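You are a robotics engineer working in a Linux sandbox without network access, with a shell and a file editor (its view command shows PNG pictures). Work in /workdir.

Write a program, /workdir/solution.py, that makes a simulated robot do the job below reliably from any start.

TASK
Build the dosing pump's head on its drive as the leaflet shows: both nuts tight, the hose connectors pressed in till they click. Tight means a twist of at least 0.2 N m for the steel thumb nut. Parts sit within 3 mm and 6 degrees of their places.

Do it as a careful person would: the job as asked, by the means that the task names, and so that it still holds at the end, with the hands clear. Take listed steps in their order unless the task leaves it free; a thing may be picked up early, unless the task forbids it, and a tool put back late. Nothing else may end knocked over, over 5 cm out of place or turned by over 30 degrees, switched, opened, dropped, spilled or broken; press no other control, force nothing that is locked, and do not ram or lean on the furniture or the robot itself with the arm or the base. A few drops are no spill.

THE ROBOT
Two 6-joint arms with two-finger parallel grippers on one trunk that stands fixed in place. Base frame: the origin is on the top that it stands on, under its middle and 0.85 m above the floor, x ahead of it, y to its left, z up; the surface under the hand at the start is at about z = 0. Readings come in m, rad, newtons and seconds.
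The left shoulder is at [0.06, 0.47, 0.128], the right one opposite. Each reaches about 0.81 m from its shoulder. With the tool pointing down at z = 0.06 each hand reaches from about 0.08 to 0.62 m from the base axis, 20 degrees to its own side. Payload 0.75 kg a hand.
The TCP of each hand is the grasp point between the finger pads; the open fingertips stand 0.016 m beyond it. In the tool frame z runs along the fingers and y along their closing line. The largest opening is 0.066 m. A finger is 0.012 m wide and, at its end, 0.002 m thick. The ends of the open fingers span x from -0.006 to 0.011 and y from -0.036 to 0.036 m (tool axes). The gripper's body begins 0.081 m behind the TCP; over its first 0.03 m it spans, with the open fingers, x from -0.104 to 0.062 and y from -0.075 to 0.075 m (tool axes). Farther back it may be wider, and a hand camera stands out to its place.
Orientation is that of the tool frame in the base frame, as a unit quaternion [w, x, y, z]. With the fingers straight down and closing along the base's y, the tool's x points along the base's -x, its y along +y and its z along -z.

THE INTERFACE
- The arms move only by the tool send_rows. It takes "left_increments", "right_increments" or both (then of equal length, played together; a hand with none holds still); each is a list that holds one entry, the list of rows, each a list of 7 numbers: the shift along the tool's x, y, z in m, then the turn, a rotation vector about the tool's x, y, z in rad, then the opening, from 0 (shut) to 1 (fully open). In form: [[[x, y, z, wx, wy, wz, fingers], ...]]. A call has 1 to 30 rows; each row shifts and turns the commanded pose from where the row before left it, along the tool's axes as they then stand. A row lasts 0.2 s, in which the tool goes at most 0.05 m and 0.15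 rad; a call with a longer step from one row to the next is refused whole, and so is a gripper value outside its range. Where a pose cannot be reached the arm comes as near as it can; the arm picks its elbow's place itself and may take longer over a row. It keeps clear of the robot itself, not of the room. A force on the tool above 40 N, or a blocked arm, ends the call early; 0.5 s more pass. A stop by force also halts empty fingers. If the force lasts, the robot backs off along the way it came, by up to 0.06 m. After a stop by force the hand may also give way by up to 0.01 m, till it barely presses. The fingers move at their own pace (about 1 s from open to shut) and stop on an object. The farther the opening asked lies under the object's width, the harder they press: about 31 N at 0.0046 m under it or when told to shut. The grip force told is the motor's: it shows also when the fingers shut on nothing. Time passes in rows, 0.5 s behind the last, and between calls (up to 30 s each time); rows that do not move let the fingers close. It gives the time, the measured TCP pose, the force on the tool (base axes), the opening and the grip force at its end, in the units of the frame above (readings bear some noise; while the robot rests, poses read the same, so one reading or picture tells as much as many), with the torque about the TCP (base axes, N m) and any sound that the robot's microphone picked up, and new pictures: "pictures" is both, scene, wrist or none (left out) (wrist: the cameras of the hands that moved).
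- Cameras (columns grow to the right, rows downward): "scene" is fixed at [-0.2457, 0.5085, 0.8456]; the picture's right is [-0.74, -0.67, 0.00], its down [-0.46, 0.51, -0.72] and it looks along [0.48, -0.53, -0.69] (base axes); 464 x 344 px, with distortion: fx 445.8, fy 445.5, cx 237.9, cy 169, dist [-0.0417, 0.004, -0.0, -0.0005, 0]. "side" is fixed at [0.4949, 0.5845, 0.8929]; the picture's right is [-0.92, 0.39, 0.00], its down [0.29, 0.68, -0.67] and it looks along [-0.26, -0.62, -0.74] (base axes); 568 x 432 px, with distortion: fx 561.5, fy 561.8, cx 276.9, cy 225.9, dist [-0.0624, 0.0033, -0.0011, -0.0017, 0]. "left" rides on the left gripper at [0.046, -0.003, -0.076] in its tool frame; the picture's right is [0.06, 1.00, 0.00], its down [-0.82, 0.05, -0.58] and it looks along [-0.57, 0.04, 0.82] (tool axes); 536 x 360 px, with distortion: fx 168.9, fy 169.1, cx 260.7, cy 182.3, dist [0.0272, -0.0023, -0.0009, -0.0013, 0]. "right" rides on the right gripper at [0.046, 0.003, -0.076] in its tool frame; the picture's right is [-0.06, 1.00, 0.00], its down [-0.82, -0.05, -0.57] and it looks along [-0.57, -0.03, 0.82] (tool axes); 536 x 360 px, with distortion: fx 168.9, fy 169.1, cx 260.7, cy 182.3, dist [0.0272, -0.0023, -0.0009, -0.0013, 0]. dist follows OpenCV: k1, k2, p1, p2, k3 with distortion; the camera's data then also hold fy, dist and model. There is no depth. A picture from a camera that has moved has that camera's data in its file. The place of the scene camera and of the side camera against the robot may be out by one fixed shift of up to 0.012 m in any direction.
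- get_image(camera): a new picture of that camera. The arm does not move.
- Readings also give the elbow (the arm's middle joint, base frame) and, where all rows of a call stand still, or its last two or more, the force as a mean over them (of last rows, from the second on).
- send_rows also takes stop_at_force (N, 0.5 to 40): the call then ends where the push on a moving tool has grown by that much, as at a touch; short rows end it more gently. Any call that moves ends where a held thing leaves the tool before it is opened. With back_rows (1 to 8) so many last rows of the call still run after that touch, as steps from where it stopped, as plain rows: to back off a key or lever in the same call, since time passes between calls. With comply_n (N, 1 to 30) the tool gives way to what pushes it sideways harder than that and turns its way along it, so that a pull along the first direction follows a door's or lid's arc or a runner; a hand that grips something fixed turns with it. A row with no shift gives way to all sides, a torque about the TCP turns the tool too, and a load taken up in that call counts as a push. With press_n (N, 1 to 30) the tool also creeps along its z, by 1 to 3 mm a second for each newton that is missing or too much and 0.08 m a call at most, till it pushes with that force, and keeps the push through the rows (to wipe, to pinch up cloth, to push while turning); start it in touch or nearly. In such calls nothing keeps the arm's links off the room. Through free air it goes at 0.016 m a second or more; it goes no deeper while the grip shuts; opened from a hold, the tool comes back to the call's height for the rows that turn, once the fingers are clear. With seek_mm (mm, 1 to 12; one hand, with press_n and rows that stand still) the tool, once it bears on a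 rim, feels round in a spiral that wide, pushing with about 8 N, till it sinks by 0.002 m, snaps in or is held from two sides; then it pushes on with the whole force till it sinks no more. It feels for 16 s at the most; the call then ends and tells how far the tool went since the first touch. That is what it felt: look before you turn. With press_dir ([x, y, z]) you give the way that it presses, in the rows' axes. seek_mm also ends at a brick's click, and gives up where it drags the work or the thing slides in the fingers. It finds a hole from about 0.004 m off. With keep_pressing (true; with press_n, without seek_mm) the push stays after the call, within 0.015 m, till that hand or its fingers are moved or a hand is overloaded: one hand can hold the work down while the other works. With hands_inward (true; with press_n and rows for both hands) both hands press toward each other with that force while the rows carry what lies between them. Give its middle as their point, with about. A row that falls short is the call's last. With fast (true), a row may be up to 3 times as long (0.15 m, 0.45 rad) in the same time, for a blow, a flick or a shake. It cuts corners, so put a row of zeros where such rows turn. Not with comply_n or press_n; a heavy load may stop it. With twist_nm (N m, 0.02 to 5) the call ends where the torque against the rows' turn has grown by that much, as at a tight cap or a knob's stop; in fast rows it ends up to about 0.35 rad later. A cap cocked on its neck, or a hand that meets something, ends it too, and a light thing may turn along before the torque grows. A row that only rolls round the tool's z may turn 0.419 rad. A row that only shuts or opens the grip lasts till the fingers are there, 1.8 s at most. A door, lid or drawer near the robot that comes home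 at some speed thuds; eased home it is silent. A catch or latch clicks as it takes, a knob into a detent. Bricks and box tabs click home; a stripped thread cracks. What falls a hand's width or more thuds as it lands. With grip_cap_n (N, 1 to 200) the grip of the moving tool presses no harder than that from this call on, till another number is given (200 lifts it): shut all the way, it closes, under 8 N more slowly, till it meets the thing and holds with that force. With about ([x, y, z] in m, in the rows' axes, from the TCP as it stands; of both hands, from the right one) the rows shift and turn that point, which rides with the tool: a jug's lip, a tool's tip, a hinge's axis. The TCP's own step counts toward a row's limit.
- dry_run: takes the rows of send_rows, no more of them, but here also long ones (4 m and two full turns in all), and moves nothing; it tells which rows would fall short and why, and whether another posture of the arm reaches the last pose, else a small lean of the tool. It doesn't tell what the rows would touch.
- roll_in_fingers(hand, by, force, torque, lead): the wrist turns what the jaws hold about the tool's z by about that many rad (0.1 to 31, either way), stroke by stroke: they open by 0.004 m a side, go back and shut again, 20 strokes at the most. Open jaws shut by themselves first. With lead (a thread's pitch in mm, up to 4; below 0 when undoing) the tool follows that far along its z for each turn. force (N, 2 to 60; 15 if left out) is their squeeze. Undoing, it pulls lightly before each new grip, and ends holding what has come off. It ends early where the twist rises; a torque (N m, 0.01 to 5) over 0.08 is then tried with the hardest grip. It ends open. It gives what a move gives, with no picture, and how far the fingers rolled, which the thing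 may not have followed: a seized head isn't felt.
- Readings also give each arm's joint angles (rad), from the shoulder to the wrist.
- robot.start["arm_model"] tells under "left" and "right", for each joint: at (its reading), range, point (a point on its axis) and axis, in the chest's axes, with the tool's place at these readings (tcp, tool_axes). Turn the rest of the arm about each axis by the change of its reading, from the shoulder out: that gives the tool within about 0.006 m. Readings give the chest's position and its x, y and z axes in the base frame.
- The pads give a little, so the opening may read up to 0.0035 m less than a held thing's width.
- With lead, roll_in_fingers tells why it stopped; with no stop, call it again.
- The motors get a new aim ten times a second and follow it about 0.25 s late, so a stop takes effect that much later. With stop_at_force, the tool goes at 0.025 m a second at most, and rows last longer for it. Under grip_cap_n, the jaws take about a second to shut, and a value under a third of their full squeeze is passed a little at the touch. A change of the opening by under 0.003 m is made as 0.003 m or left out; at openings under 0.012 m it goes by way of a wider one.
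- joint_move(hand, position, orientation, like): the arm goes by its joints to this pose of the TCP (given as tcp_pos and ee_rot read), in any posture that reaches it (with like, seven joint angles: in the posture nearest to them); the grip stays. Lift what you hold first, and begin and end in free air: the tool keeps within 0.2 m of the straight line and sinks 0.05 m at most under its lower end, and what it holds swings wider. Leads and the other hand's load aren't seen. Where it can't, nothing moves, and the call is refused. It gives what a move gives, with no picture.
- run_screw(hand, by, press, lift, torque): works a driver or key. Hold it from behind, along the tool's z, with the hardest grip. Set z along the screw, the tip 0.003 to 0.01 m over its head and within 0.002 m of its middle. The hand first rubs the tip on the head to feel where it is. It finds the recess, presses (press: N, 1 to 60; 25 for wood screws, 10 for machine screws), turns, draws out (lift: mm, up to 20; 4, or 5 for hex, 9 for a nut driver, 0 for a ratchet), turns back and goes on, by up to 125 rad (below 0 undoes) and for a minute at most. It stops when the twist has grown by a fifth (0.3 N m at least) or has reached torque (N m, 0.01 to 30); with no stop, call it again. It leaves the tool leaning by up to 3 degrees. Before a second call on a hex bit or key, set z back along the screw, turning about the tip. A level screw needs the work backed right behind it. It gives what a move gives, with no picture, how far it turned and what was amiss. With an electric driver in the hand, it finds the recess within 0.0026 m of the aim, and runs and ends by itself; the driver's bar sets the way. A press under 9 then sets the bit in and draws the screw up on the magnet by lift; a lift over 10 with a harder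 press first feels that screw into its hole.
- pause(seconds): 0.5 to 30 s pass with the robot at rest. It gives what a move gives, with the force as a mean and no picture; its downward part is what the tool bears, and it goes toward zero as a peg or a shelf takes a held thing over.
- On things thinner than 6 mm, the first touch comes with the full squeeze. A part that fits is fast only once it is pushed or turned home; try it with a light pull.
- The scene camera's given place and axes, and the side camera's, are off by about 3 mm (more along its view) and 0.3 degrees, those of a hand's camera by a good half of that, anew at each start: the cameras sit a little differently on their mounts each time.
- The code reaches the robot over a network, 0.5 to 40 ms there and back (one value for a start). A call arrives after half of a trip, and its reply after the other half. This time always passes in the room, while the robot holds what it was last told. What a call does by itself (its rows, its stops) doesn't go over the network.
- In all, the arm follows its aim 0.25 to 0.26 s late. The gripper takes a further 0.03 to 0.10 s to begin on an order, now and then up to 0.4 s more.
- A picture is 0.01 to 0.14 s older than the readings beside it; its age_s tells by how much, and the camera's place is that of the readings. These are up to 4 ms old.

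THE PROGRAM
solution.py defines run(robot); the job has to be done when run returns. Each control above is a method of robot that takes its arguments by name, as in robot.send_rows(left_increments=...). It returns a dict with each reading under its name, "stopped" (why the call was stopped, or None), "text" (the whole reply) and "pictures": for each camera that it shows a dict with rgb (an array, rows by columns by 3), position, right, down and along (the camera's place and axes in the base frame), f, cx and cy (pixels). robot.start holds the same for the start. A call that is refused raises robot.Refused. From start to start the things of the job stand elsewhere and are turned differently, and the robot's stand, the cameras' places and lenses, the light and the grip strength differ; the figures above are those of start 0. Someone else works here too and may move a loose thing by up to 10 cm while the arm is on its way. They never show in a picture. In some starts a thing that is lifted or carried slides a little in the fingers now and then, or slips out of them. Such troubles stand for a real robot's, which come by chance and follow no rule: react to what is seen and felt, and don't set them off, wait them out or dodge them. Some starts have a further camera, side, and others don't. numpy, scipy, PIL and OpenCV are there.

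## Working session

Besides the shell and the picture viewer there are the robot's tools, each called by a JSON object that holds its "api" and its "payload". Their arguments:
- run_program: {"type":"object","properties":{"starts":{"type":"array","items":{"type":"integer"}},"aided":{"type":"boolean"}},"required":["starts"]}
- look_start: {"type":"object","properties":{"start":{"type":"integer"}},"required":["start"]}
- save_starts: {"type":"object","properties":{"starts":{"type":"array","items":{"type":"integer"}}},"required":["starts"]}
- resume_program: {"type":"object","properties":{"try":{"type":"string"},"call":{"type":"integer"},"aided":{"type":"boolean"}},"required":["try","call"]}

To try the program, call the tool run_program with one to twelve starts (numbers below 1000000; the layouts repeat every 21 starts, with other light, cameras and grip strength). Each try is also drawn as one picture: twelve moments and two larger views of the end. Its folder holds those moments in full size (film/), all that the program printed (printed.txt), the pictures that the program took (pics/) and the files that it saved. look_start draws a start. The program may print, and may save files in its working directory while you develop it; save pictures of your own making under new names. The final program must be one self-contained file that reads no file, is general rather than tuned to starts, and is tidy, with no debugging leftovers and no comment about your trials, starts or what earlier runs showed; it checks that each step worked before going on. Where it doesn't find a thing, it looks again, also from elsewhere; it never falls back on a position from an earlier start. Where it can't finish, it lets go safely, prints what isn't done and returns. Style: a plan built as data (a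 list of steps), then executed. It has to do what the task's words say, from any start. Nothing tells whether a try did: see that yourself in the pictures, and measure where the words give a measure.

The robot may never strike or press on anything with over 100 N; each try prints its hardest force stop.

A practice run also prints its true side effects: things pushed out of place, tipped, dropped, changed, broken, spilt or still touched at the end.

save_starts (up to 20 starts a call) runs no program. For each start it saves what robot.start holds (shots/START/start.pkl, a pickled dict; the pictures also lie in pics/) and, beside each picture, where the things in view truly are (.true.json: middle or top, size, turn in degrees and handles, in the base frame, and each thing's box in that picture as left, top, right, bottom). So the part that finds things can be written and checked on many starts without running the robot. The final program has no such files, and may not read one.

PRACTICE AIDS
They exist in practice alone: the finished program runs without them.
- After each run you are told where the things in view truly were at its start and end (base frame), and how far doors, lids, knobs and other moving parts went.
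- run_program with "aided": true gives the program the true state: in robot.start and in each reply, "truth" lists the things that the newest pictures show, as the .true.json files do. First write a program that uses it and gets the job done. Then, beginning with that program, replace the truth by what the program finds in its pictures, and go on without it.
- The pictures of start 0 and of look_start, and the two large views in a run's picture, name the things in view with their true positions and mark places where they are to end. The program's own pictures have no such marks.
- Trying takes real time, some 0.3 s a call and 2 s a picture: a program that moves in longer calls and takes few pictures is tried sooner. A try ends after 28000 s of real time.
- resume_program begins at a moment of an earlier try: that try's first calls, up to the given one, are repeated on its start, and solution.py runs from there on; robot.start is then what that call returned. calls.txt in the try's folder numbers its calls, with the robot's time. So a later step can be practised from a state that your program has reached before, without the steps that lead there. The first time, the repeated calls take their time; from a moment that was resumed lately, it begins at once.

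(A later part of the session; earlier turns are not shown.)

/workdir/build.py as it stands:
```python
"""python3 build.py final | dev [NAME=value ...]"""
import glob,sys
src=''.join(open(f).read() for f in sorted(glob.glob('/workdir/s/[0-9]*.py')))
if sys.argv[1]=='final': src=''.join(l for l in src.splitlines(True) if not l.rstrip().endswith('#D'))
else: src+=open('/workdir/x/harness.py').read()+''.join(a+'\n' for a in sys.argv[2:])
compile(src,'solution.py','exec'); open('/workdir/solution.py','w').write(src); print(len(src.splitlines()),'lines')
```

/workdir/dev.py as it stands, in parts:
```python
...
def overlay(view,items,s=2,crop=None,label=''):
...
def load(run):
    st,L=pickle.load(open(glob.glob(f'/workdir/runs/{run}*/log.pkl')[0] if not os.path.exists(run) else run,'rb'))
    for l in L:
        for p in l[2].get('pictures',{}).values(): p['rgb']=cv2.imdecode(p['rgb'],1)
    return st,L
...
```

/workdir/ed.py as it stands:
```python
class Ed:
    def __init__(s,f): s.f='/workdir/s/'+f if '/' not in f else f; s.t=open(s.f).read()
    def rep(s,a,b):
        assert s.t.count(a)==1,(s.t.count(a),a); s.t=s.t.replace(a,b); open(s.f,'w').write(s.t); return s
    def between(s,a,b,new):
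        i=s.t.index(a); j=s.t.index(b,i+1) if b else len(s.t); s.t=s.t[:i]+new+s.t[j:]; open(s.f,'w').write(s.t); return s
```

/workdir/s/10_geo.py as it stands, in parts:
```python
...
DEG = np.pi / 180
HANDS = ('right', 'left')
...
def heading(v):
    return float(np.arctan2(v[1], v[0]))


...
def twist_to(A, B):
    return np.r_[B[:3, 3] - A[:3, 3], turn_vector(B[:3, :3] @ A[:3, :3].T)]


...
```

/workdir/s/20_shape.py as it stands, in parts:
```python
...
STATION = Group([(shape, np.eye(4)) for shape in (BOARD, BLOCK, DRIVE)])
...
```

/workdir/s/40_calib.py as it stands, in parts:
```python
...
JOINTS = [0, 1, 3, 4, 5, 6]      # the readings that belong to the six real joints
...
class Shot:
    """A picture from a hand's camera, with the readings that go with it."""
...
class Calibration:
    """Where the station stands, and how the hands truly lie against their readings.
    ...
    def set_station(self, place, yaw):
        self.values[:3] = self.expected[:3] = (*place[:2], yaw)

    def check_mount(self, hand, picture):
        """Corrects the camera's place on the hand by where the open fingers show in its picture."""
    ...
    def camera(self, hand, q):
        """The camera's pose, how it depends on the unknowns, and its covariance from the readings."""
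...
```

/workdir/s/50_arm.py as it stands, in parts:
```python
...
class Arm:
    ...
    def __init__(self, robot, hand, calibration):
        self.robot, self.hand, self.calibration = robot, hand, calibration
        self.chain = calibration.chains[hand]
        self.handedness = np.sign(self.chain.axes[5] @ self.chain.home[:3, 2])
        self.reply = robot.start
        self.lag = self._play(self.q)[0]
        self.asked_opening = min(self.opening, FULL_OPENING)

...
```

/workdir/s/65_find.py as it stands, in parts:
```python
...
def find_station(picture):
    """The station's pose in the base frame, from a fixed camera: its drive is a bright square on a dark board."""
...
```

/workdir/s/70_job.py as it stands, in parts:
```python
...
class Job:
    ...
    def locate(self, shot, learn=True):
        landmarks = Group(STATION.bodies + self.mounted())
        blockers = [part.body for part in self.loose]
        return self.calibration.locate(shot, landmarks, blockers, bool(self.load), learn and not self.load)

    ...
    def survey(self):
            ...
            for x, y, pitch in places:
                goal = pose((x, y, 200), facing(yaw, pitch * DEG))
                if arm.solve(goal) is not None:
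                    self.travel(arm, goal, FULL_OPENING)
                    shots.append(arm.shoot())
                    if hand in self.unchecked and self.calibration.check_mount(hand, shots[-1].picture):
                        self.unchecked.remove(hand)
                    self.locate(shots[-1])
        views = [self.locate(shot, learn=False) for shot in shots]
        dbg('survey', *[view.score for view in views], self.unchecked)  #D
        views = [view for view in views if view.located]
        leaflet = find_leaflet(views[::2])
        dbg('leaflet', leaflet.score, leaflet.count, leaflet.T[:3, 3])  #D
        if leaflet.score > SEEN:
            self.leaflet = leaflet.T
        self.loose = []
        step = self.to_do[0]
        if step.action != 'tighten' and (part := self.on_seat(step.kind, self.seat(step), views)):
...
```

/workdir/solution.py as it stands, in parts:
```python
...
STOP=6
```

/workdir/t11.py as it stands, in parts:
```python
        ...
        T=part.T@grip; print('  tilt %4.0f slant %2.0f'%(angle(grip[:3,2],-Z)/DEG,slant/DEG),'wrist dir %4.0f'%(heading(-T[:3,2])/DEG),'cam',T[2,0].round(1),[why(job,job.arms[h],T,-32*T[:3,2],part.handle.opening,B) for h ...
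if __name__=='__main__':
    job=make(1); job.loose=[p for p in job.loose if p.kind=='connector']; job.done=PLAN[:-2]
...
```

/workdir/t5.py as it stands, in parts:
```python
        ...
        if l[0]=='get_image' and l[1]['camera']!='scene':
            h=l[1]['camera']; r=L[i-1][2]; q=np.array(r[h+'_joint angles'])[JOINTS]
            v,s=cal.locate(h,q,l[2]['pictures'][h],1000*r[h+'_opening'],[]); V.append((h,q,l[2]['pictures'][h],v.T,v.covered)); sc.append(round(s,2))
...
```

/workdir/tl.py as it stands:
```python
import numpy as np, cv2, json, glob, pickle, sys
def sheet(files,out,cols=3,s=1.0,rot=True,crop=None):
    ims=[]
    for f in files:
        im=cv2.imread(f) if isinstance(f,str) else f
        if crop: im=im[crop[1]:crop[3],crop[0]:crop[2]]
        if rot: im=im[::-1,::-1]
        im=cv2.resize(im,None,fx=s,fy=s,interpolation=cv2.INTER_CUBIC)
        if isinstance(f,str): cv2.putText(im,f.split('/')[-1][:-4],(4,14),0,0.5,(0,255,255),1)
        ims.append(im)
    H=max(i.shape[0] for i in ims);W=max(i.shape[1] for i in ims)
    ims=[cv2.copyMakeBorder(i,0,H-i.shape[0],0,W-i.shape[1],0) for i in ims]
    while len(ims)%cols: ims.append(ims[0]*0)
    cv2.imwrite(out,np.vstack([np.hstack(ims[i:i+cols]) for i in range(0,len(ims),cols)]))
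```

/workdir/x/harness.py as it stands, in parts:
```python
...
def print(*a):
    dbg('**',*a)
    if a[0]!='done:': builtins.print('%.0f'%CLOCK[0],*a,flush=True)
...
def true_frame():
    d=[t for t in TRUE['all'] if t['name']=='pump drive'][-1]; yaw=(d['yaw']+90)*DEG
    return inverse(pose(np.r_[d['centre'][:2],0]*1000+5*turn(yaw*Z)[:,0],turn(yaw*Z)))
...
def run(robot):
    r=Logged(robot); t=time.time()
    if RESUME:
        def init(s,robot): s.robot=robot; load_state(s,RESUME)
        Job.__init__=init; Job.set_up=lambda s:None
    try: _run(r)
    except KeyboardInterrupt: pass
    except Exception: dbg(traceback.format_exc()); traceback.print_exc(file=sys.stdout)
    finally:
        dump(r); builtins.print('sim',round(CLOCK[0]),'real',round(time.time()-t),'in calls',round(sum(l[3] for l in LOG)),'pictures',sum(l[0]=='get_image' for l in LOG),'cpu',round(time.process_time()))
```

View /workdir/runs/023_start1/film.png

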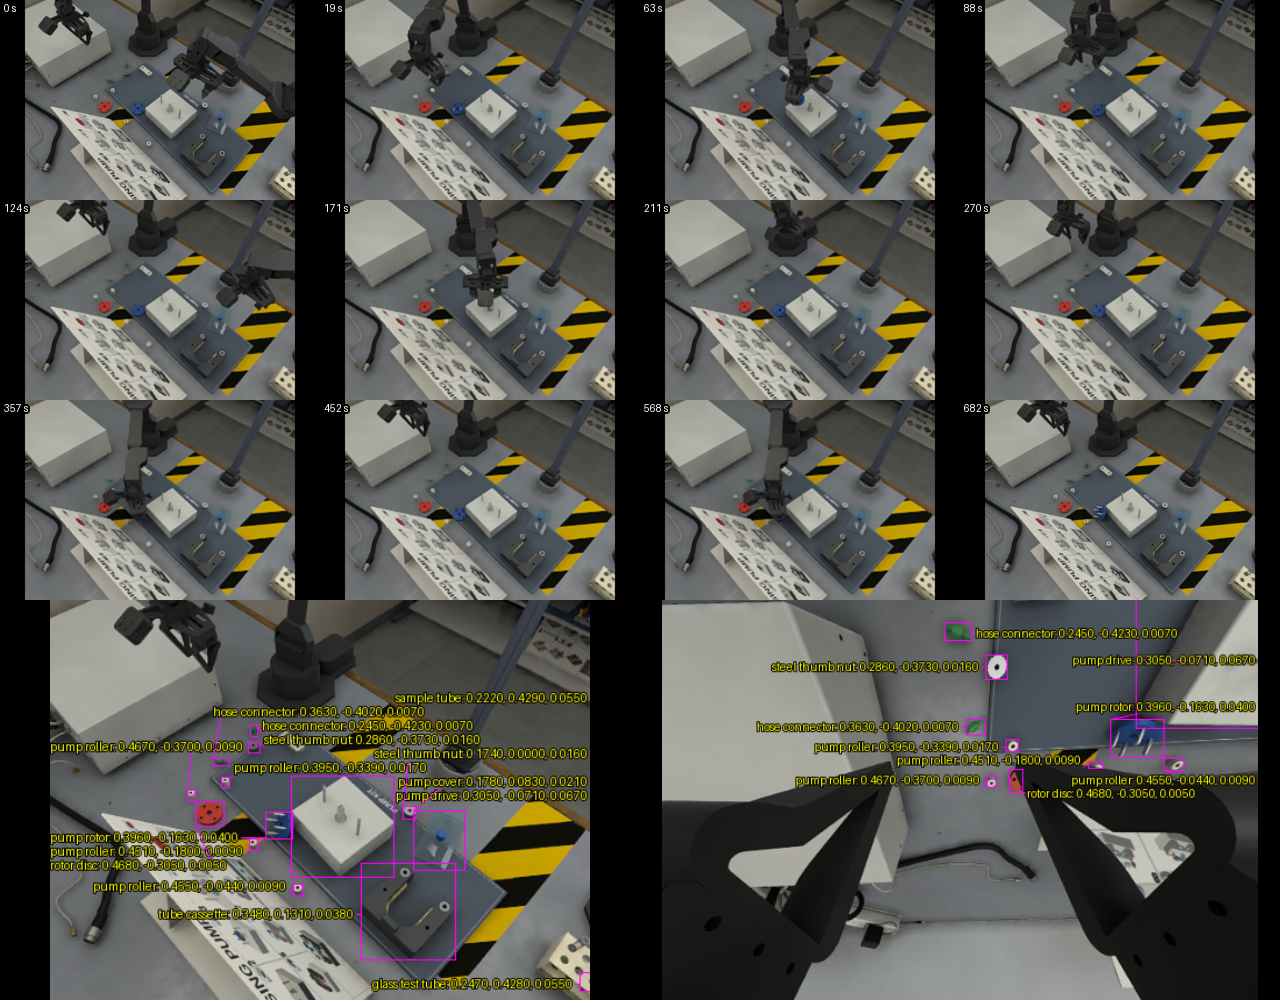

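```bash
cd /workdir && cat > t13.py <<'E'
from dev import *
def replay(run,upto=27):
    st,L=load(run)
    cal=Calibration(st)
    fit=find_station(L[0][2]['pictures']['scene']); cal.set_station(fit.T[:3,3],heading(fit.T[:3,0]))
    for h in HANDS: cal.check_mount(h,st['pictures'][h])
    shots=[];last=st
    for name,k,r,_ in L[1:upto]:
        if name=='get_image':
            h=k['camera']; shots.append(Shot(h,r['pictures'][h],np.array(last[h+'_joint angles'])[JOINTS],1000*last[h+'_opening']))
        else: last=r
    return cal,shots,st,L
if __name__=='__main__':
    cal,shots,st,L=replay(sys.argv[1]); ims=[]
    print(cal.values[:3], [ (t['centre'],t['yaw']) for t in st['truth']['things'] if t['name']=='pump drive'] if isinstance(st['truth'],dict) else '')
    for s in shots:
        T,_,_=cal.camera(s.hand,s.q)
        v=cal.locate(s,STATION,[],False,True); print(s.hand,round(v.score,2),twist_to(T,v.T)[:3],twist_to(T,v.T)[3:]/DEG)
        ims.append(overlay(v,STATION.bodies,1,label='%.2f'%v.score))
    sheet(ims,'v/a.png',3,1,rot=False)
E
python3 t13.py 023_start1/
```

```text
Traceback (most recent call last):
  File "/workdir/t13.py", line 14, in <module>
    cal,shots,st,L=replay(sys.argv[1]); ims=[]
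                   ~~~~~~^^^^^^^^^^^^^
  File "/workdir/t13.py", line 3, in replay
    st,L=load(run)
         ~~~~^^^^^
  File "/workdir/dev.py", line 19, in load
    st,L=pickle.load(open(glob.glob(f'/workdir/runs/{run}*/log.pkl')[0] if not os.path.exists(run) else run,'rb'))
                          ~~~~~~~~~~~~~~~~~~~~~~~~~~~~~~~~~~~~~~~~~~^^^
IndexError: list index out of range
```

```bash
cd /workdir && sed -i "s#glob.glob(f'/workdir/runs/{run}\*/log.pkl')\[0\]#sorted(glob.glob(f'/workdir/runs/{run}*/log.pkl'),key=lambda p:(len(p),p))[0]#" dev.py && python3 t13.py 023_start1
```

```text
[322.73 -63.49  -0.03] 
left 0.7 [ 7.88  5.96 -5.88] [ 0.45 -0.43  1.83]
left 1.0 [ 1.83  8.04 -4.47] [-1.52 -0.88 -0.63]
left 0.35 [0. 0. 0.] [0. 0. 0.]
left 0.49 [0. 0. 0.] [0. 0. 0.]
right 0.54 [ 8.55 -4.15  0.41] [-1.17 -0.25  2.36]
right 0.21 [0. 0. 0.] [0. 0. 0.]
right 0.68 [-1.35 10.65  3.94] [-1.52 -0.61 -1.35]
right 0.77 [ 0.2  -0.18  0.02] [ 0.03 -0.05 -0.03]
right 0.71 [-0.09 -0.15 -0.03] [-0.02 -0.01  0.01]
right 0.07 [0. 0. 0.] [0. 0. 0.]
right 0.33 [0. 0. 0.] [0. 0. 0.]
right 0.12 [0. 0. 0.] [0. 0. 0.]
```

View /workdir/v/a.png

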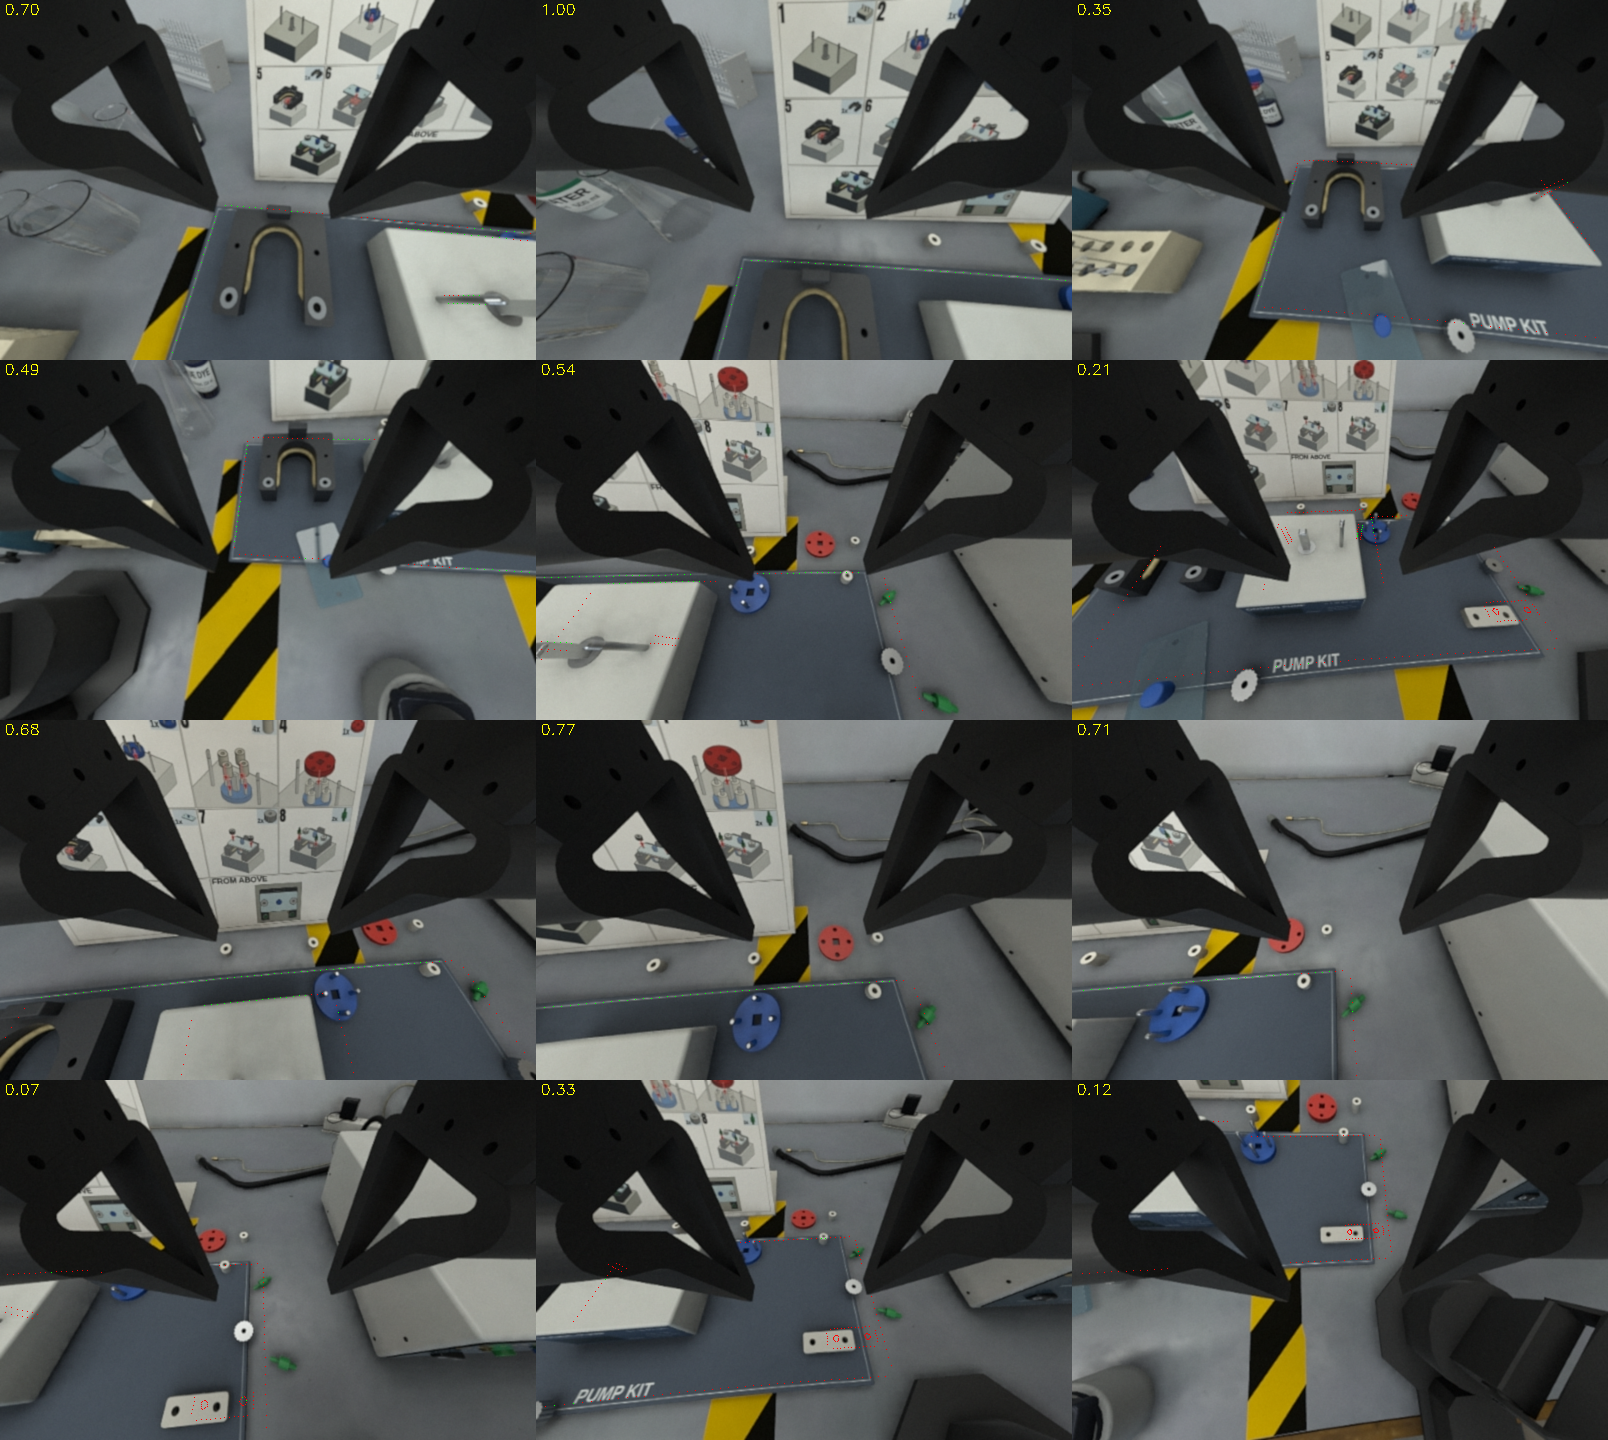

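```bash
cd /workdir && python3 - <<'E'
from ed import Ed
Ed('70_job.py').rep("""        views = [self.locate(shot, learn=False) for shot in shots]
""","""        if STOP == -1: raise KeyboardInterrupt  #D
        views = [self.locate(shot, learn=False) for shot in shots]
""")
E
python3 build.py dev STOP=-1
```

```text
1946 lines
```

{"api": "run_program", "payload": {"starts": [22,23,24,26,27,31,32,35,36,38,39,41], "aided": true}}

```text
start 22: the program ran to its end; ended at 28 s after 27 calls; force stops 0; side effects: none; picture: runs/024_start22/film.png
truly, at the start (base frame, m): pump drive middle [0.31, -0.068, 0.067], turned -92.0 degrees; pump rotor middle [0.378, -0.191, 0.025], turned -92.0 degrees; pump roller middle [0.451, -0.18, 0.009], turned -69.0 degrees; pump roller middle [0.455, -0.044, 0.009], turned -171.0 degrees; pump roller middle [0.395, -0.34, 0.017], turned -158.0 degrees; pump roller middle [0.467, -0.37, 0.009], turned 36.0 degrees; rotor disc middle [0.468, -0.305, 0.005], turned -4.0 degrees; tube cassette middle [0.348, 0.131, 0.038], turned -92.0 degrees; pump cover middle [0.178, 0.083, 0.021], turned 16.0 degrees; steel thumb nut middle [0.174, 0.0, 0.016], turned 125.0 degrees; hose connector middle [0.363, -0.402, 0.007], turned -153.0 degrees; steel thumb nut middle [0.286, -0.373, 0.016], turned -1.0 degrees; hose connector middle [0.245, -0.423, 0.007], turned 67.0 degrees; water bottle cap middle [0.52, 0.49, 0.164], turned -85.0 degrees; small beaker middle [0.39, 0.495, 0.034], turned -120.0 degrees; lab beaker middle [0.38, 0.39, 0.048], turned -70.0 degrees
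truly, at the end (base frame, m): pump drive middle [0.31, -0.068, 0.067], turned -92.0 degrees; pump rotor middle [0.378, -0.191, 0.025], turned -92.0 degrees; pump roller middle [0.451, -0.18, 0.009], turned -69.0 degrees; pump roller middle [0.455, -0.044, 0.009], turned -171.0 degrees; pump roller middle [0.395, -0.34, 0.017], turned -158.0 degrees; pump roller middle [0.467, -0.37, 0.009], turned 36.0 degrees; rotor disc middle [0.468, -0.305, 0.005], turned -4.0 degrees; tube cassette middle [0.348, 0.131, 0.038], turned -92.0 degrees; pump cover middle [0.178, 0.083, 0.021], turned 16.0 degrees; steel thumb nut middle [0.174, 0.0, 0.016], turned 125.0 degrees; hose connector middle [0.363, -0.402, 0.007], turned -153.0 degrees; steel thumb nut middle [0.286, -0.373, 0.016], turned -1.0 degrees; hose connector middle [0.245, -0.423, 0.007], turned 67.0 degrees; tube stopper middle [0.221, 0.457, 0.107], turned -94.0 degrees; tube stopper middle [0.222, 0.482, 0.107], turned -90.0 degrees; tube stopper middle [0.223, 0.509, 0.107], turned -89.0 degrees
sim 28 real 43 in calls 42 pictures 13 cpu 2

start 23: the program ran to its end; ended at 28 s after 27 calls; force stops 0; side effects: none; picture: runs/024_start23/film.png
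truly, at the start (base frame, m): pump drive middle [0.325, -0.09, 0.067], turned -90.0 degrees; pump rotor middle [0.38, -0.235, 0.025], turned -90.0 degrees; pump roller middle [0.434, -0.163, 0.017], turned -44.0 degrees; pump roller middle [0.466, -0.208, 0.009], turned -37.0 degrees; pump roller middle [0.357, -0.355, 0.017], turned -176.0 degrees; pump roller middle [0.455, -0.126, 0.009], turned 95.0 degrees; rotor disc middle [0.436, -0.344, 0.012], turned 13.0 degrees; tube cassette middle [0.336, 0.206, 0.038], turned 179.0 degrees; pump cover middle [0.193, 0.035, 0.021], turned -84.0 degrees; steel thumb nut middle [0.166, -0.309, 0.008], turned -170.0 degrees; hose connector middle [0.275, -0.382, 0.015], turned -95.0 degrees; steel thumb nut middle [0.269, -0.194, 0.016], turned -180.0 degrees; hose connector middle [0.22, -0.165, 0.015], turned -124.0 degrees; water bottle cap middle [0.52, 0.49, 0.164], turned -85.0 degrees; small beaker middle [0.39, 0.495, 0.034], turned -120.0 degrees; lab beaker middle [0.38, 0.39, 0.048], turned -70.0 degrees
truly, at the end (base frame, m): pump drive middle [0.325, -0.09, 0.067], turned -90.0 degrees; pump rotor middle [0.38, -0.235, 0.025], turned -90.0 degrees; pump roller middle [0.434, -0.163, 0.017], turned -44.0 degrees; pump roller middle [0.466, -0.208, 0.009], turned -37.0 degrees; pump roller middle [0.357, -0.355, 0.017], turned -176.0 degrees; pump roller middle [0.455, -0.126, 0.009], turned 95.0 degrees; rotor disc middle [0.436, -0.344, 0.012], turned 13.0 degrees; tube cassette middle [0.336, 0.206, 0.038], turned 179.0 degrees; pump cover middle [0.193, 0.035, 0.021], turned -84.0 degrees; steel thumb nut middle [0.166, -0.309, 0.008], turned -170.0 degrees; hose connector middle [0.275, -0.382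, 0.015], turned -95.0 degrees; steel thumb nut middle [0.269, -0.194, 0.016], turned -180.0 degrees; hose connector middle [0.22, -0.165, 0.015], turned -124.0 degrees; tube stopper middle [0.22, 0.459, 0.107], turned -97.0 degrees; tube stopper middle [0.222, 0.483, 0.107], turned -90.0 degrees; tube stopper middle [0.222, 0.51, 0.107], turned -90.0 degrees
sim 28 real 38 in calls 37 pictures 13 cpu 2

start 24: the program ran to its end; ended at 28 s after 27 calls; force stops 0; side effects: none; picture: runs/024_start24/film.png
truly, at the start (base frame, m): pump drive middle [0.325, -0.09, 0.067], turned -90.0 degrees; pump rotor middle [0.442, -0.171, 0.024], turned -1.0 degrees; pump roller middle [0.464, -0.303, 0.009], turned -64.0 degrees; pump roller middle [0.365, 0.011, 0.017], turned -68.0 degrees; pump roller middle [0.467, -0.261, 0.009], turned 99.0 degrees; pump roller middle [0.317, -0.205, 0.017], turned 108.0 degrees; rotor disc middle [0.377, -0.356, 0.013], turned 76.0 degrees; tube cassette middle [0.4, 0.13, 0.038], turned -91.0 degrees; pump cover middle [0.17, 0.094, 0.02], turned 34.0 degrees; steel thumb nut middle [0.161, -0.12, 0.008], turned 160.0 degrees; hose connector middle [0.269, 0.017, 0.015], turned 113.0 degrees; steel thumb nut middle [0.305, -0.423, 0.013], turned -173.0 degrees; hose connector middle [0.231, -0.227, 0.015], turned -30.0 degrees; water bottle cap middle [0.52, 0.49, 0.164], turned -85.0 degrees; small beaker middle [0.39, 0.495, 0.034], turned -120.0 degrees; lab beaker middle [0.38, 0.39, 0.048], turned -70.0 degrees
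truly, at the end (base frame, m): pump drive middle [0.325, -0.09, 0.067], turned -90.0 degrees; pump rotor middle [0.442, -0.171, 0.024], turned -1.0 degrees; pump roller middle [0.464, -0.303, 0.009], turned -64.0 degrees; pump roller middle [0.365, 0.011, 0.017], turned -68.0 degrees; pump roller middle [0.467, -0.261, 0.009], turned 99.0 degrees; pump roller middle [0.317, -0.205, 0.017], turned 108.0 degrees; rotor disc middle [0.377, -0.356, 0.013], turned 76.0 degrees; tube cassette middle [0.4, 0.13, 0.038], turned -91.0 degrees; pump cover middle [0.17, 0.094, 0.02], turned 34.0 degrees; steel thumb nut middle [0.161, -0.12, 0.008], turned 160.0 degrees; hose connector middle [0.269, 0.017, 0.015], turned 113.0 degrees; steel thumb nut middle [0.305, -0.423, 0.013], turned -173.0 degrees; hose connector middle [0.231, -0.227, 0.015], turned -30.0 degrees; tube stopper middle [0.221, 0.457, 0.107], turned -94.0 degrees; tube stopper middle [0.222, 0.481, 0.107], turned -90.0 degrees; tube stopper middle [0.222, 0.507, 0.107], turned -90.0 degrees
sim 28 real 44 in calls 43 pictures 13 cpu 2

start 26: the program ran to its end; ended at 27 s after 27 calls; force stops 0; side effects: none; picture: runs/024_start26/film.png
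truly, at the start (base frame, m): pump drive middle [0.311, -0.076, 0.067], turned -91.0 degrees; pump rotor middle [0.364, -0.221, 0.025], turned -91.0 degrees; pump roller middle [0.41, -0.009, 0.017], turned -144.0 degrees; pump roller middle [0.418, -0.155, 0.017], turned -103.0 degrees; pump roller middle [0.455, -0.282, 0.009], turned -49.0 degrees; pump roller middle [0.429, -0.207, 0.007], turned 75.0 degrees; rotor disc middle [0.319, -0.304, 0.013], turned -163.0 degrees; tube cassette middle [0.376, 0.127, 0.038], turned -108.0 degrees; pump cover middle [0.187, 0.161, 0.021], turned 104.0 degrees; steel thumb nut middle [0.181, -0.19, 0.016], turned -85.0 degrees; hose connector middle [0.1, -0.267, 0.007], turned 162.0 degrees; steel thumb nut middle [0.336, -0.466, 0.008], turned -35.0 degrees; hose connector middle [0.131, -0.27, 0.007], turned -49.0 degrees; water bottle cap middle [0.52, 0.49, 0.164], turned -85.0 degrees; small beaker middle [0.39, 0.495, 0.034], turned -120.0 degrees; lab beaker middle [0.38, 0.39, 0.048], turned -70.0 degrees
truly, at the end (base frame, m): pump drive middle [0.311, -0.076, 0.067], turned -91.0 degrees; pump rotor middle [0.364, -0.221, 0.025], turned -91.0 degrees; pump roller middle [0.41, -0.009, 0.017], turned -144.0 degrees; pump roller middle [0.418, -0.155, 0.017], turned -103.0 degrees; pump roller middle [0.455, -0.282, 0.009], turned -49.0 degrees; pump roller middle [0.429, -0.207, 0.007], turned 75.0 degrees; rotor disc middle [0.319, -0.304, 0.013], turned -163.0 degrees; tube cassette middle [0.376, 0.127, 0.038], turned -108.0 degrees; pump cover middle [0.187, 0.161, 0.021], turned 104.0 degrees; steel thumb nut middle [0.181, -0.19, 0.016], turned -85.0 degrees; hose connector middle [0.1, -0.267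, 0.007], turned 162.0 degrees; steel thumb nut middle [0.336, -0.466, 0.008], turned -35.0 degrees; hose connector middle [0.131, -0.27, 0.007], turned -49.0 degrees; tube stopper middle [0.22, 0.457, 0.107], turned -95.0 degrees; tube stopper middle [0.222, 0.481, 0.107], turned -90.0 degrees; tube stopper middle [0.224, 0.508, 0.107], turned -89.0 degrees
sim 27 real 38 in calls 37 pictures 13 cpu 2

start 27: the program ran to its end; ended at 28 s after 27 calls; force stops 0; side effects: none; picture: runs/024_start27/film.png
truly, at the start (base frame, m): pump drive middle [0.325, -0.09, 0.067], turned -90.0 degrees; pump rotor middle [0.414, -0.231, 0.025], turned 24.0 degrees; pump roller middle [0.459, -0.012, 0.009], turned 14.0 degrees; pump roller middle [0.422, -0.019, 0.017], turned -46.0 degrees; pump roller middle [0.313, -0.375, 0.017], turned -173.0 degrees; pump roller middle [0.389, -0.311, 0.017], turned 30.0 degrees; rotor disc middle [0.426, -0.378, 0.013], turned 59.0 degrees; tube cassette middle [0.373, 0.188, 0.038], turned -104.0 degrees; pump cover middle [0.174, 0.059, 0.02], turned 103.0 degrees; steel thumb nut middle [0.227, -0.236, 0.016], turned 46.0 degrees; hose connector middle [0.218, -0.162, 0.015], turned -112.0 degrees; steel thumb nut middle [0.048, -0.228, 0.008], turned -136.0 degrees; hose connector middle [0.237, -0.418, 0.007], turned -76.0 degrees; water bottle cap middle [0.52, 0.49, 0.164], turned -85.0 degrees; small beaker middle [0.39, 0.495, 0.034], turned -120.0 degrees; lab beaker middle [0.38, 0.39, 0.048], turned -70.0 degrees
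truly, at the end (base frame, m): pump drive middle [0.325, -0.09, 0.067], turned -90.0 degrees; pump rotor middle [0.414, -0.231, 0.025], turned 24.0 degrees; pump roller middle [0.459, -0.012, 0.009], turned 14.0 degrees; pump roller middle [0.422, -0.019, 0.017], turned -46.0 degrees; pump roller middle [0.313, -0.375, 0.017], turned -173.0 degrees; pump roller middle [0.389, -0.311, 0.017], turned 30.0 degrees; rotor disc middle [0.426, -0.378, 0.013], turned 59.0 degrees; tube cassette middle [0.373, 0.188, 0.038], turned -104.0 degrees; pump cover middle [0.174, 0.059, 0.02], turned 103.0 degrees; steel thumb nut middle [0.227, -0.236, 0.016], turned 46.0 degrees; hose connector middle [0.218, -0.162, 0.015], turned -112.0 degrees; steel thumb nut middle [0.048, -0.228, 0.008], turned -136.0 degrees; hose connector middle [0.237, -0.418, 0.007], turned -76.0 degrees; lab beaker middle [0.38, 0.39, 0.048], turned -70.0 degrees; sample tube middle [0.222, 0.429, 0.055], turned -90.0 degrees; blank tube middle [0.222, 0.377, 0.055], turned -90.0 degrees
sim 28 real 44 in calls 43 pictures 13 cpu 2

start 31: the program ran to its end; ended at 28 s after 27 calls; force stops 0; side effects: none; picture: runs/024_start31/film.png
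truly, at the start (base frame, m): pump drive middle [0.325, -0.09, 0.067], turned -90.0 degrees; pump rotor middle [0.38, -0.235, 0.025], turned -90.0 degrees; pump roller middle [0.456, -0.226, 0.009], turned -100.0 degrees; pump roller middle [0.316, -0.207, 0.017], turned -64.0 degrees; pump roller middle [0.467, -0.275, 0.009], turned 178.0 degrees; pump roller middle [0.468, -0.319, 0.009], turned 139.0 degrees; rotor disc middle [0.401, -0.341, 0.013], turned 164.0 degrees; tube cassette middle [0.298, 0.169, 0.038], turned -135.0 degrees; pump cover middle [0.178, -0.066, 0.02], turned 58.0 degrees; steel thumb nut middle [0.233, -0.299, 0.016], turned 113.0 degrees; hose connector middle [0.238, -0.468, 0.007], turned -126.0 degrees; steel thumb nut middle [0.315, -0.467, 0.008], turned -173.0 degrees; hose connector middle [0.164, -0.323, 0.007], turned -113.0 degrees; water bottle cap middle [0.52, 0.49, 0.164], turned -85.0 degrees; small beaker middle [0.39, 0.495, 0.034], turned -120.0 degrees; lab beaker middle [0.38, 0.39, 0.048], turned -70.0 degrees
truly, at the end (base frame, m): pump drive middle [0.325, -0.09, 0.067], turned -90.0 degrees; pump rotor middle [0.38, -0.235, 0.025], turned -90.0 degrees; pump roller middle [0.456, -0.226, 0.009], turned -100.0 degrees; pump roller middle [0.316, -0.207, 0.017], turned -64.0 degrees; pump roller middle [0.467, -0.275, 0.009], turned 178.0 degrees; pump roller middle [0.468, -0.319, 0.009], turned 139.0 degrees; rotor disc middle [0.401, -0.341, 0.013], turned 164.0 degrees; tube cassette middle [0.298, 0.169, 0.038], turned -135.0 degrees; pump cover middle [0.178, -0.066, 0.02], turned 58.0 degrees; steel thumb nut middle [0.233, -0.299, 0.016], turned 113.0 degrees; hose connector middle [0.238, -0.468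, 0.007], turned -126.0 degrees; steel thumb nut middle [0.315, -0.467, 0.008], turned -173.0 degrees; hose connector middle [0.164, -0.323, 0.007], turned -113.0 degrees; tube stopper middle [0.22, 0.457, 0.107], turned -97.0 degrees; tube stopper middle [0.222, 0.482, 0.107], turned -90.0 degrees; tube stopper middle [0.222, 0.508, 0.107], turned -90.0 degrees
sim 28 real 44 in calls 43 pictures 13 cpu 2

start 32: the program ran to its end; ended at 26 s after 27 calls; force stops 0; side effects: none; picture: runs/024_start32/film.png
truly, at the start (base frame, m): pump drive middle [0.317, -0.078, 0.067], turned -91.0 degrees; pump rotor middle [0.342, -0.289, 0.025], turned -86.0 degrees; pump roller middle [0.343, -0.366, 0.017], turned -26.0 degrees; pump roller middle [0.417, 0.023, 0.017], turned 121.0 degrees; pump roller middle [0.419, -0.27, 0.017], turned 9.0 degrees; pump roller middle [0.367, -0.187, 0.017], turned 150.0 degrees; rotor disc middle [0.426, -0.352, 0.011], turned -34.0 degrees; tube cassette middle [0.353, 0.121, 0.038], turned -91.0 degrees; pump cover middle [0.192, 0.121, 0.021], turned 168.0 degrees; steel thumb nut middle [0.191, 0.041, 0.016], turned 95.0 degrees; hose connector middle [0.254, -0.44, 0.007], turned 51.0 degrees; steel thumb nut middle [0.211, -0.383, 0.016], turned 13.0 degrees; hose connector middle [0.187, -0.302, 0.015], turned -140.0 degrees; pump kit board middle [0.302, -0.078, 0.01], turned -91.0 degrees; pump leaflet middle [0.593, -0.019, 0.133], turned -90.0 degrees; blank tube middle [0.222, 0.377, 0.055], turned -90.0 degrees
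truly, at the end (base frame, m): pump drive middle [0.317, -0.078, 0.067], turned -91.0 degrees; pump rotor middle [0.342, -0.289, 0.025], turned -86.0 degrees; pump roller middle [0.343, -0.366, 0.017], turned -26.0 degrees; pump roller middle [0.417, 0.023, 0.017], turned 121.0 degrees; pump roller middle [0.419, -0.27, 0.017], turned 9.0 degrees; pump roller middle [0.367, -0.187, 0.017], turned 150.0 degrees; rotor disc middle [0.426, -0.352, 0.011], turned -34.0 degrees; tube cassette middle [0.353, 0.121, 0.038], turned -91.0 degrees; pump cover middle [0.192, 0.121, 0.021], turned 168.0 degrees; steel thumb nut middle [0.191, 0.041, 0.016], turned 95.0 degrees; hose connector middle [0.254, -0.44, 0.007], turned 51.0 degrees; steel thumb nut middle [0.211, -0.383, 0.016], turned 13.0 degrees; hose connector middle [0.187, -0.302, 0.015], turned -140.0 degrees; lab beaker middle [0.38, 0.39, 0.048], turned -70.0 degrees; sample tube middle [0.222, 0.429, 0.055], turned -90.0 degrees; vortex mixer cup middle [0.277, 0.625, 0.101], slid to -0.0 (shut 0.0, open 0.003)
truly, parts that move: vortex mixer cup slides from 0 (shut) to 3 (open) mm: -0 at the start, -0 to -0 on the way, -0 at the end
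sim 26 real 41 in calls 40 pictures 13 cpu 2

start 35: the program ran to its end; ended at 28 s after 27 calls; force stops 0; side effects: none; picture: runs/024_start35/film.png
truly, at the start (base frame, m): pump drive middle [0.331, -0.087, 0.067], turned -90.0 degrees; pump rotor middle [0.388, -0.232, 0.025], turned -90.0 degrees; pump roller middle [0.388, 0.02, 0.017], turned 10.0 degrees; pump roller middle [0.431, -0.017, 0.017], turned 40.0 degrees; pump roller middle [0.304, -0.252, 0.017], turned -160.0 degrees; pump roller middle [0.453, -0.216, 0.007], turned 89.0 degrees; rotor disc middle [0.458, -0.324, 0.01], turned 124.0 degrees; tube cassette middle [0.365, 0.148, 0.038], turned 50.0 degrees; pump cover middle [0.224, 0.162, 0.021], turned 94.0 degrees; steel thumb nut middle [0.299, -0.412, 0.013], turned -176.0 degrees; hose connector middle [0.232, -0.439, 0.007], turned -64.0 degrees; steel thumb nut middle [0.323, -0.462, 0.008], turned -5.0 degrees; hose connector middle [0.208, -0.308, 0.015], turned -139.0 degrees; water bottle cap middle [0.52, 0.49, 0.164], turned -85.0 degrees; small beaker middle [0.39, 0.495, 0.034], turned -120.0 degrees; lab beaker middle [0.38, 0.39, 0.048], turned -70.0 degrees
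truly, at the end (base frame, m): pump drive middle [0.331, -0.087, 0.067], turned -90.0 degrees; pump rotor middle [0.388, -0.232, 0.025], turned -90.0 degrees; pump roller middle [0.388, 0.02, 0.017], turned 10.0 degrees; pump roller middle [0.431, -0.017, 0.017], turned 40.0 degrees; pump roller middle [0.304, -0.252, 0.017], turned -160.0 degrees; pump roller middle [0.453, -0.216, 0.007], turned 89.0 degrees; rotor disc middle [0.458, -0.324, 0.01], turned 124.0 degrees; tube cassette middle [0.365, 0.148, 0.038], turned 50.0 degrees; pump cover middle [0.224, 0.162, 0.021], turned 94.0 degrees; steel thumb nut middle [0.299, -0.412, 0.013], turned -176.0 degrees; hose connector middle [0.232, -0.439, 0.007], turned -64.0 degrees; steel thumb nut middle [0.323, -0.462, 0.008], turned -5.0 degrees; hose connector middle [0.208, -0.308, 0.015], turned -139.0 degrees; tube stopper middle [0.222, 0.482, 0.107], turned -90.0 degrees; lab beaker middle [0.38, 0.39, 0.048], turned -70.0 degrees; sample tube middle [0.222, 0.481, 0.055], turned -90.0 degrees
sim 28 real 44 in calls 42 pictures 13 cpu 2

start 36: the program ran to its end; ended at 28 s after 27 calls; force stops 0; side effects: none; picture: runs/024_start36/film.png
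truly, at the start (base frame, m): pump drive middle [0.325, -0.09, 0.067], turned -90.0 degrees; pump rotor middle [0.38, -0.235, 0.025], turned -90.0 degrees; pump roller middle [0.481, -0.287, 0.009], turned 167.0 degrees; pump roller middle [0.455, -0.076, 0.009], turned -31.0 degrees; pump roller middle [0.36, -0.369, 0.017], turned -132.0 degrees; pump roller middle [0.307, -0.359, 0.017], turned -90.0 degrees; rotor disc middle [0.391, -0.311, 0.013], turned 170.0 degrees; tube cassette middle [0.303, 0.212, 0.038], turned -110.0 degrees; pump cover middle [0.176, 0.024, 0.02], turned -113.0 degrees; steel thumb nut middle [0.168, -0.135, 0.008], turned 102.0 degrees; hose connector middle [0.412, -0.417, 0.007], turned 178.0 degrees; steel thumb nut middle [0.271, -0.433, 0.008], turned -79.0 degrees; hose connector middle [0.203, -0.274, 0.015], turned -99.0 degrees; water bottle cap middle [0.52, 0.49, 0.164], turned -85.0 degrees; small beaker middle [0.39, 0.495, 0.034], turned -120.0 degrees; lab beaker middle [0.38, 0.39, 0.048], turned -70.0 degrees
truly, at the end (base frame, m): pump drive middle [0.325, -0.09, 0.067], turned -90.0 degrees; pump rotor middle [0.38, -0.235, 0.025], turned -90.0 degrees; pump roller middle [0.481, -0.287, 0.009], turned 167.0 degrees; pump roller middle [0.455, -0.076, 0.009], turned -31.0 degrees; pump roller middle [0.36, -0.369, 0.017], turned -132.0 degrees; pump roller middle [0.307, -0.359, 0.017], turned -90.0 degrees; rotor disc middle [0.391, -0.311, 0.013], turned 170.0 degrees; tube cassette middle [0.303, 0.212, 0.038], turned -110.0 degrees; pump cover middle [0.176, 0.024, 0.02], turned -113.0 degrees; steel thumb nut middle [0.168, -0.135, 0.008], turned 102.0 degrees; hose connector middle [0.412, -0.417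, 0.007], turned 178.0 degrees; steel thumb nut middle [0.271, -0.433, 0.008], turned -79.0 degrees; hose connector middle [0.203, -0.274, 0.015], turned -99.0 degrees; tube stopper middle [0.221, 0.457, 0.107], turned -93.0 degrees; tube stopper middle [0.222, 0.481, 0.107], turned -90.0 degrees; tube stopper middle [0.224, 0.508, 0.107], turned -89.0 degrees
sim 28 real 43 in calls 42 pictures 13 cpu 2

start 38: the program ran to its end; ended at 27 s after 27 calls; force stops 0; side effects: none; picture: runs/024_start38/film.png
truly, at the start (base frame, m): pump drive middle [0.315, -0.076, 0.067], turned -90.0 degrees; pump rotor middle [0.489, -0.36, 0.017], turned 14.0 degrees; pump roller middle [0.414, -0.241, 0.017], turned -95.0 degrees; pump roller middle [0.452, 0.046, 0.009], turned -163.0 degrees; pump roller middle [0.304, -0.212, 0.017], turned -17.0 degrees; pump roller middle [0.375, -0.186, 0.017], turned 20.0 degrees; rotor disc middle [0.336, -0.358, 0.013], turned -138.0 degrees; tube cassette middle [0.387, 0.161, 0.038], turned -76.0 degrees; pump cover middle [0.159, -0.044, 0.019], turned 63.0 degrees; steel thumb nut middle [0.198, -0.31, 0.016], turned 156.0 degrees; hose connector middle [0.255, -0.235, 0.015], turned -41.0 degrees; steel thumb nut middle [0.239, -0.384, 0.016], turned 93.0 degrees; hose connector middle [0.215, -0.154, 0.015], turned -176.0 degrees; water bottle cap middle [0.52, 0.49, 0.164], turned -85.0 degrees; small beaker middle [0.39, 0.495, 0.034], turned -120.0 degrees; lab beaker middle [0.38, 0.39, 0.048], turned -70.0 degrees
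truly, at the end (base frame, m): pump drive middle [0.315, -0.076, 0.067], turned -90.0 degrees; pump rotor middle [0.489, -0.36, 0.017], turned 14.0 degrees; pump roller middle [0.414, -0.241, 0.017], turned -95.0 degrees; pump roller middle [0.452, 0.046, 0.009], turned -163.0 degrees; pump roller middle [0.304, -0.212, 0.017], turned -17.0 degrees; pump roller middle [0.375, -0.186, 0.017], turned 20.0 degrees; rotor disc middle [0.336, -0.358, 0.013], turned -138.0 degrees; tube cassette middle [0.387, 0.161, 0.038], turned -76.0 degrees; pump cover middle [0.159, -0.044, 0.019], turned 63.0 degrees; steel thumb nut middle [0.198, -0.31, 0.016], turned 156.0 degrees; hose connector middle [0.255, -0.235, 0.015], turned -41.0 degrees; steel thumb nut middle [0.239, -0.384, 0.016], turned 93.0 degrees; hose connector middle [0.215, -0.154, 0.015], turned -176.0 degrees; tube stopper middle [0.221, 0.457, 0.107], turned -94.0 degrees; tube stopper middle [0.222, 0.482, 0.107], turned -90.0 degrees; tube stopper middle [0.222, 0.508, 0.107], turned -89.0 degrees
sim 27 real 38 in calls 37 pictures 13 cpu 2

start 39: the program ran to its end; ended at 28 s after 27 calls; force stops 0; side effects: none; picture: runs/024_start39/film.png
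truly, at the start (base frame, m): pump drive middle [0.325, -0.09, 0.067], turned -90.0 degrees; pump rotor middle [0.38, -0.235, 0.025], turned -90.0 degrees; pump roller middle [0.419, -0.13, 0.017], turned 49.0 degrees; pump roller middle [0.47, -0.232, 0.009], turned -34.0 degrees; pump roller middle [0.321, -0.349, 0.017], turned 59.0 degrees; pump roller middle [0.459, -0.354, 0.009], turned 160.0 degrees; rotor disc middle [0.38, -0.33, 0.013], turned -90.0 degrees; tube cassette middle [0.384, 0.211, 0.038], turned -144.0 degrees; pump cover middle [0.223, 0.068, 0.021], turned -178.0 degrees; steel thumb nut middle [0.171, -0.17, 0.013], turned 90.0 degrees; hose connector middle [0.213, -0.252, 0.015], turned -152.0 degrees; steel thumb nut middle [0.225, -0.125, 0.016], turned -2.0 degrees; hose connector middle [0.254, -0.256, 0.015], turned 71.0 degrees; water bottle cap middle [0.52, 0.49, 0.164], turned -85.0 degrees; small beaker middle [0.39, 0.495, 0.034], turned -120.0 degrees; lab beaker middle [0.38, 0.39, 0.048], turned -70.0 degrees
truly, at the end (base frame, m): pump drive middle [0.325, -0.09, 0.067], turned -90.0 degrees; pump rotor middle [0.38, -0.235, 0.025], turned -90.0 degrees; pump roller middle [0.47, -0.232, 0.009], turned -34.0 degrees; pump roller middle [0.321, -0.349, 0.017], turned 59.0 degrees; pump roller middle [0.459, -0.354, 0.009], turned 160.0 degrees; rotor disc middle [0.38, -0.33, 0.013], turned -90.0 degrees; tube cassette middle [0.384, 0.211, 0.038], turned -144.0 degrees; pump cover middle [0.223, 0.068, 0.021], turned -178.0 degrees; steel thumb nut middle [0.171, -0.17, 0.013], turned 90.0 degrees; hose connector middle [0.213, -0.252, 0.015], turned -152.0 degrees; steel thumb nut middle [0.225, -0.125, 0.016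], turned -2.0 degrees; hose connector middle [0.254, -0.256, 0.015], turned 71.0 degrees; tube stopper middle [0.22, 0.459, 0.107], turned -97.0 degrees; tube stopper middle [0.222, 0.483, 0.107], turned -90.0 degrees; tube stopper middle [0.224, 0.511, 0.107], turned -87.0 degrees; water bottle cap middle [0.52, 0.49, 0.164], turned -85.0 degrees
sim 28 real 38 in calls 37 pictures 13 cpu 2

start 41: the program ran to its end; ended at 29 s after 27 calls; force stops 0; side effects: none; picture: runs/024_start41/film.png
truly, at the start (base frame, m): pump drive middle [0.325, -0.09, 0.067], turned -90.0 degrees; pump rotor middle [0.38, -0.235, 0.025], turned -90.0 degrees; pump roller middle [0.307, -0.215, 0.017], turned -90.0 degrees; pump roller middle [0.453, 0.007, 0.009], turned 17.0 degrees; pump roller middle [0.326, -0.346, 0.017], turned -46.0 degrees; pump roller middle [0.482, -0.304, 0.009], turned 27.0 degrees; rotor disc middle [0.385, -0.343, 0.013], turned 11.0 degrees; tube cassette middle [0.369, 0.153, 0.038], turned 6.0 degrees; pump cover middle [0.217, 0.148, 0.021], turned -133.0 degrees; steel thumb nut middle [0.202, -0.442, 0.008], turned -36.0 degrees; hose connector middle [0.197, -0.059, 0.015], turned -160.0 degrees; steel thumb nut middle [0.195, -0.313, 0.016], turned -61.0 degrees; hose connector middle [0.246, -0.231, 0.015], turned -56.0 degrees; water bottle cap middle [0.52, 0.49, 0.164], turned -85.0 degrees; small beaker middle [0.39, 0.495, 0.034], turned -120.0 degrees; lab beaker middle [0.38, 0.39, 0.048], turned -70.0 degrees
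truly, at the end (base frame, m): pump drive middle [0.325, -0.09, 0.067], turned -90.0 degrees; pump rotor middle [0.38, -0.235, 0.025], turned -90.0 degrees; pump roller middle [0.307, -0.215, 0.017], turned -90.0 degrees; pump roller middle [0.453, 0.007, 0.009], turned 17.0 degrees; pump roller middle [0.326, -0.346, 0.017], turned -46.0 degrees; pump roller middle [0.482, -0.304, 0.009], turned 27.0 degrees; rotor disc middle [0.385, -0.343, 0.013], turned 11.0 degrees; tube cassette middle [0.369, 0.153, 0.038], turned 6.0 degrees; pump cover middle [0.217, 0.148, 0.021], turned -133.0 degrees; steel thumb nut middle [0.202, -0.442, 0.008], turned -36.0 degrees; hose connector middle [0.197, -0.059, 0.015], turned -160.0 degrees; steel thumb nut middle [0.195, -0.313, 0.016], turned -61.0 degrees; hose connector middle [0.246, -0.231, 0.015], turned -56.0 degrees; tube stopper middle [0.221, 0.457, 0.107], turned -94.0 degrees; tube stopper middle [0.222, 0.481, 0.107], turned -90.0 degrees; tube stopper middle [0.222, 0.507, 0.107], turned -90.0 degrees
sim 28 real 44 in calls 43 pictures 13 cpu 2
```

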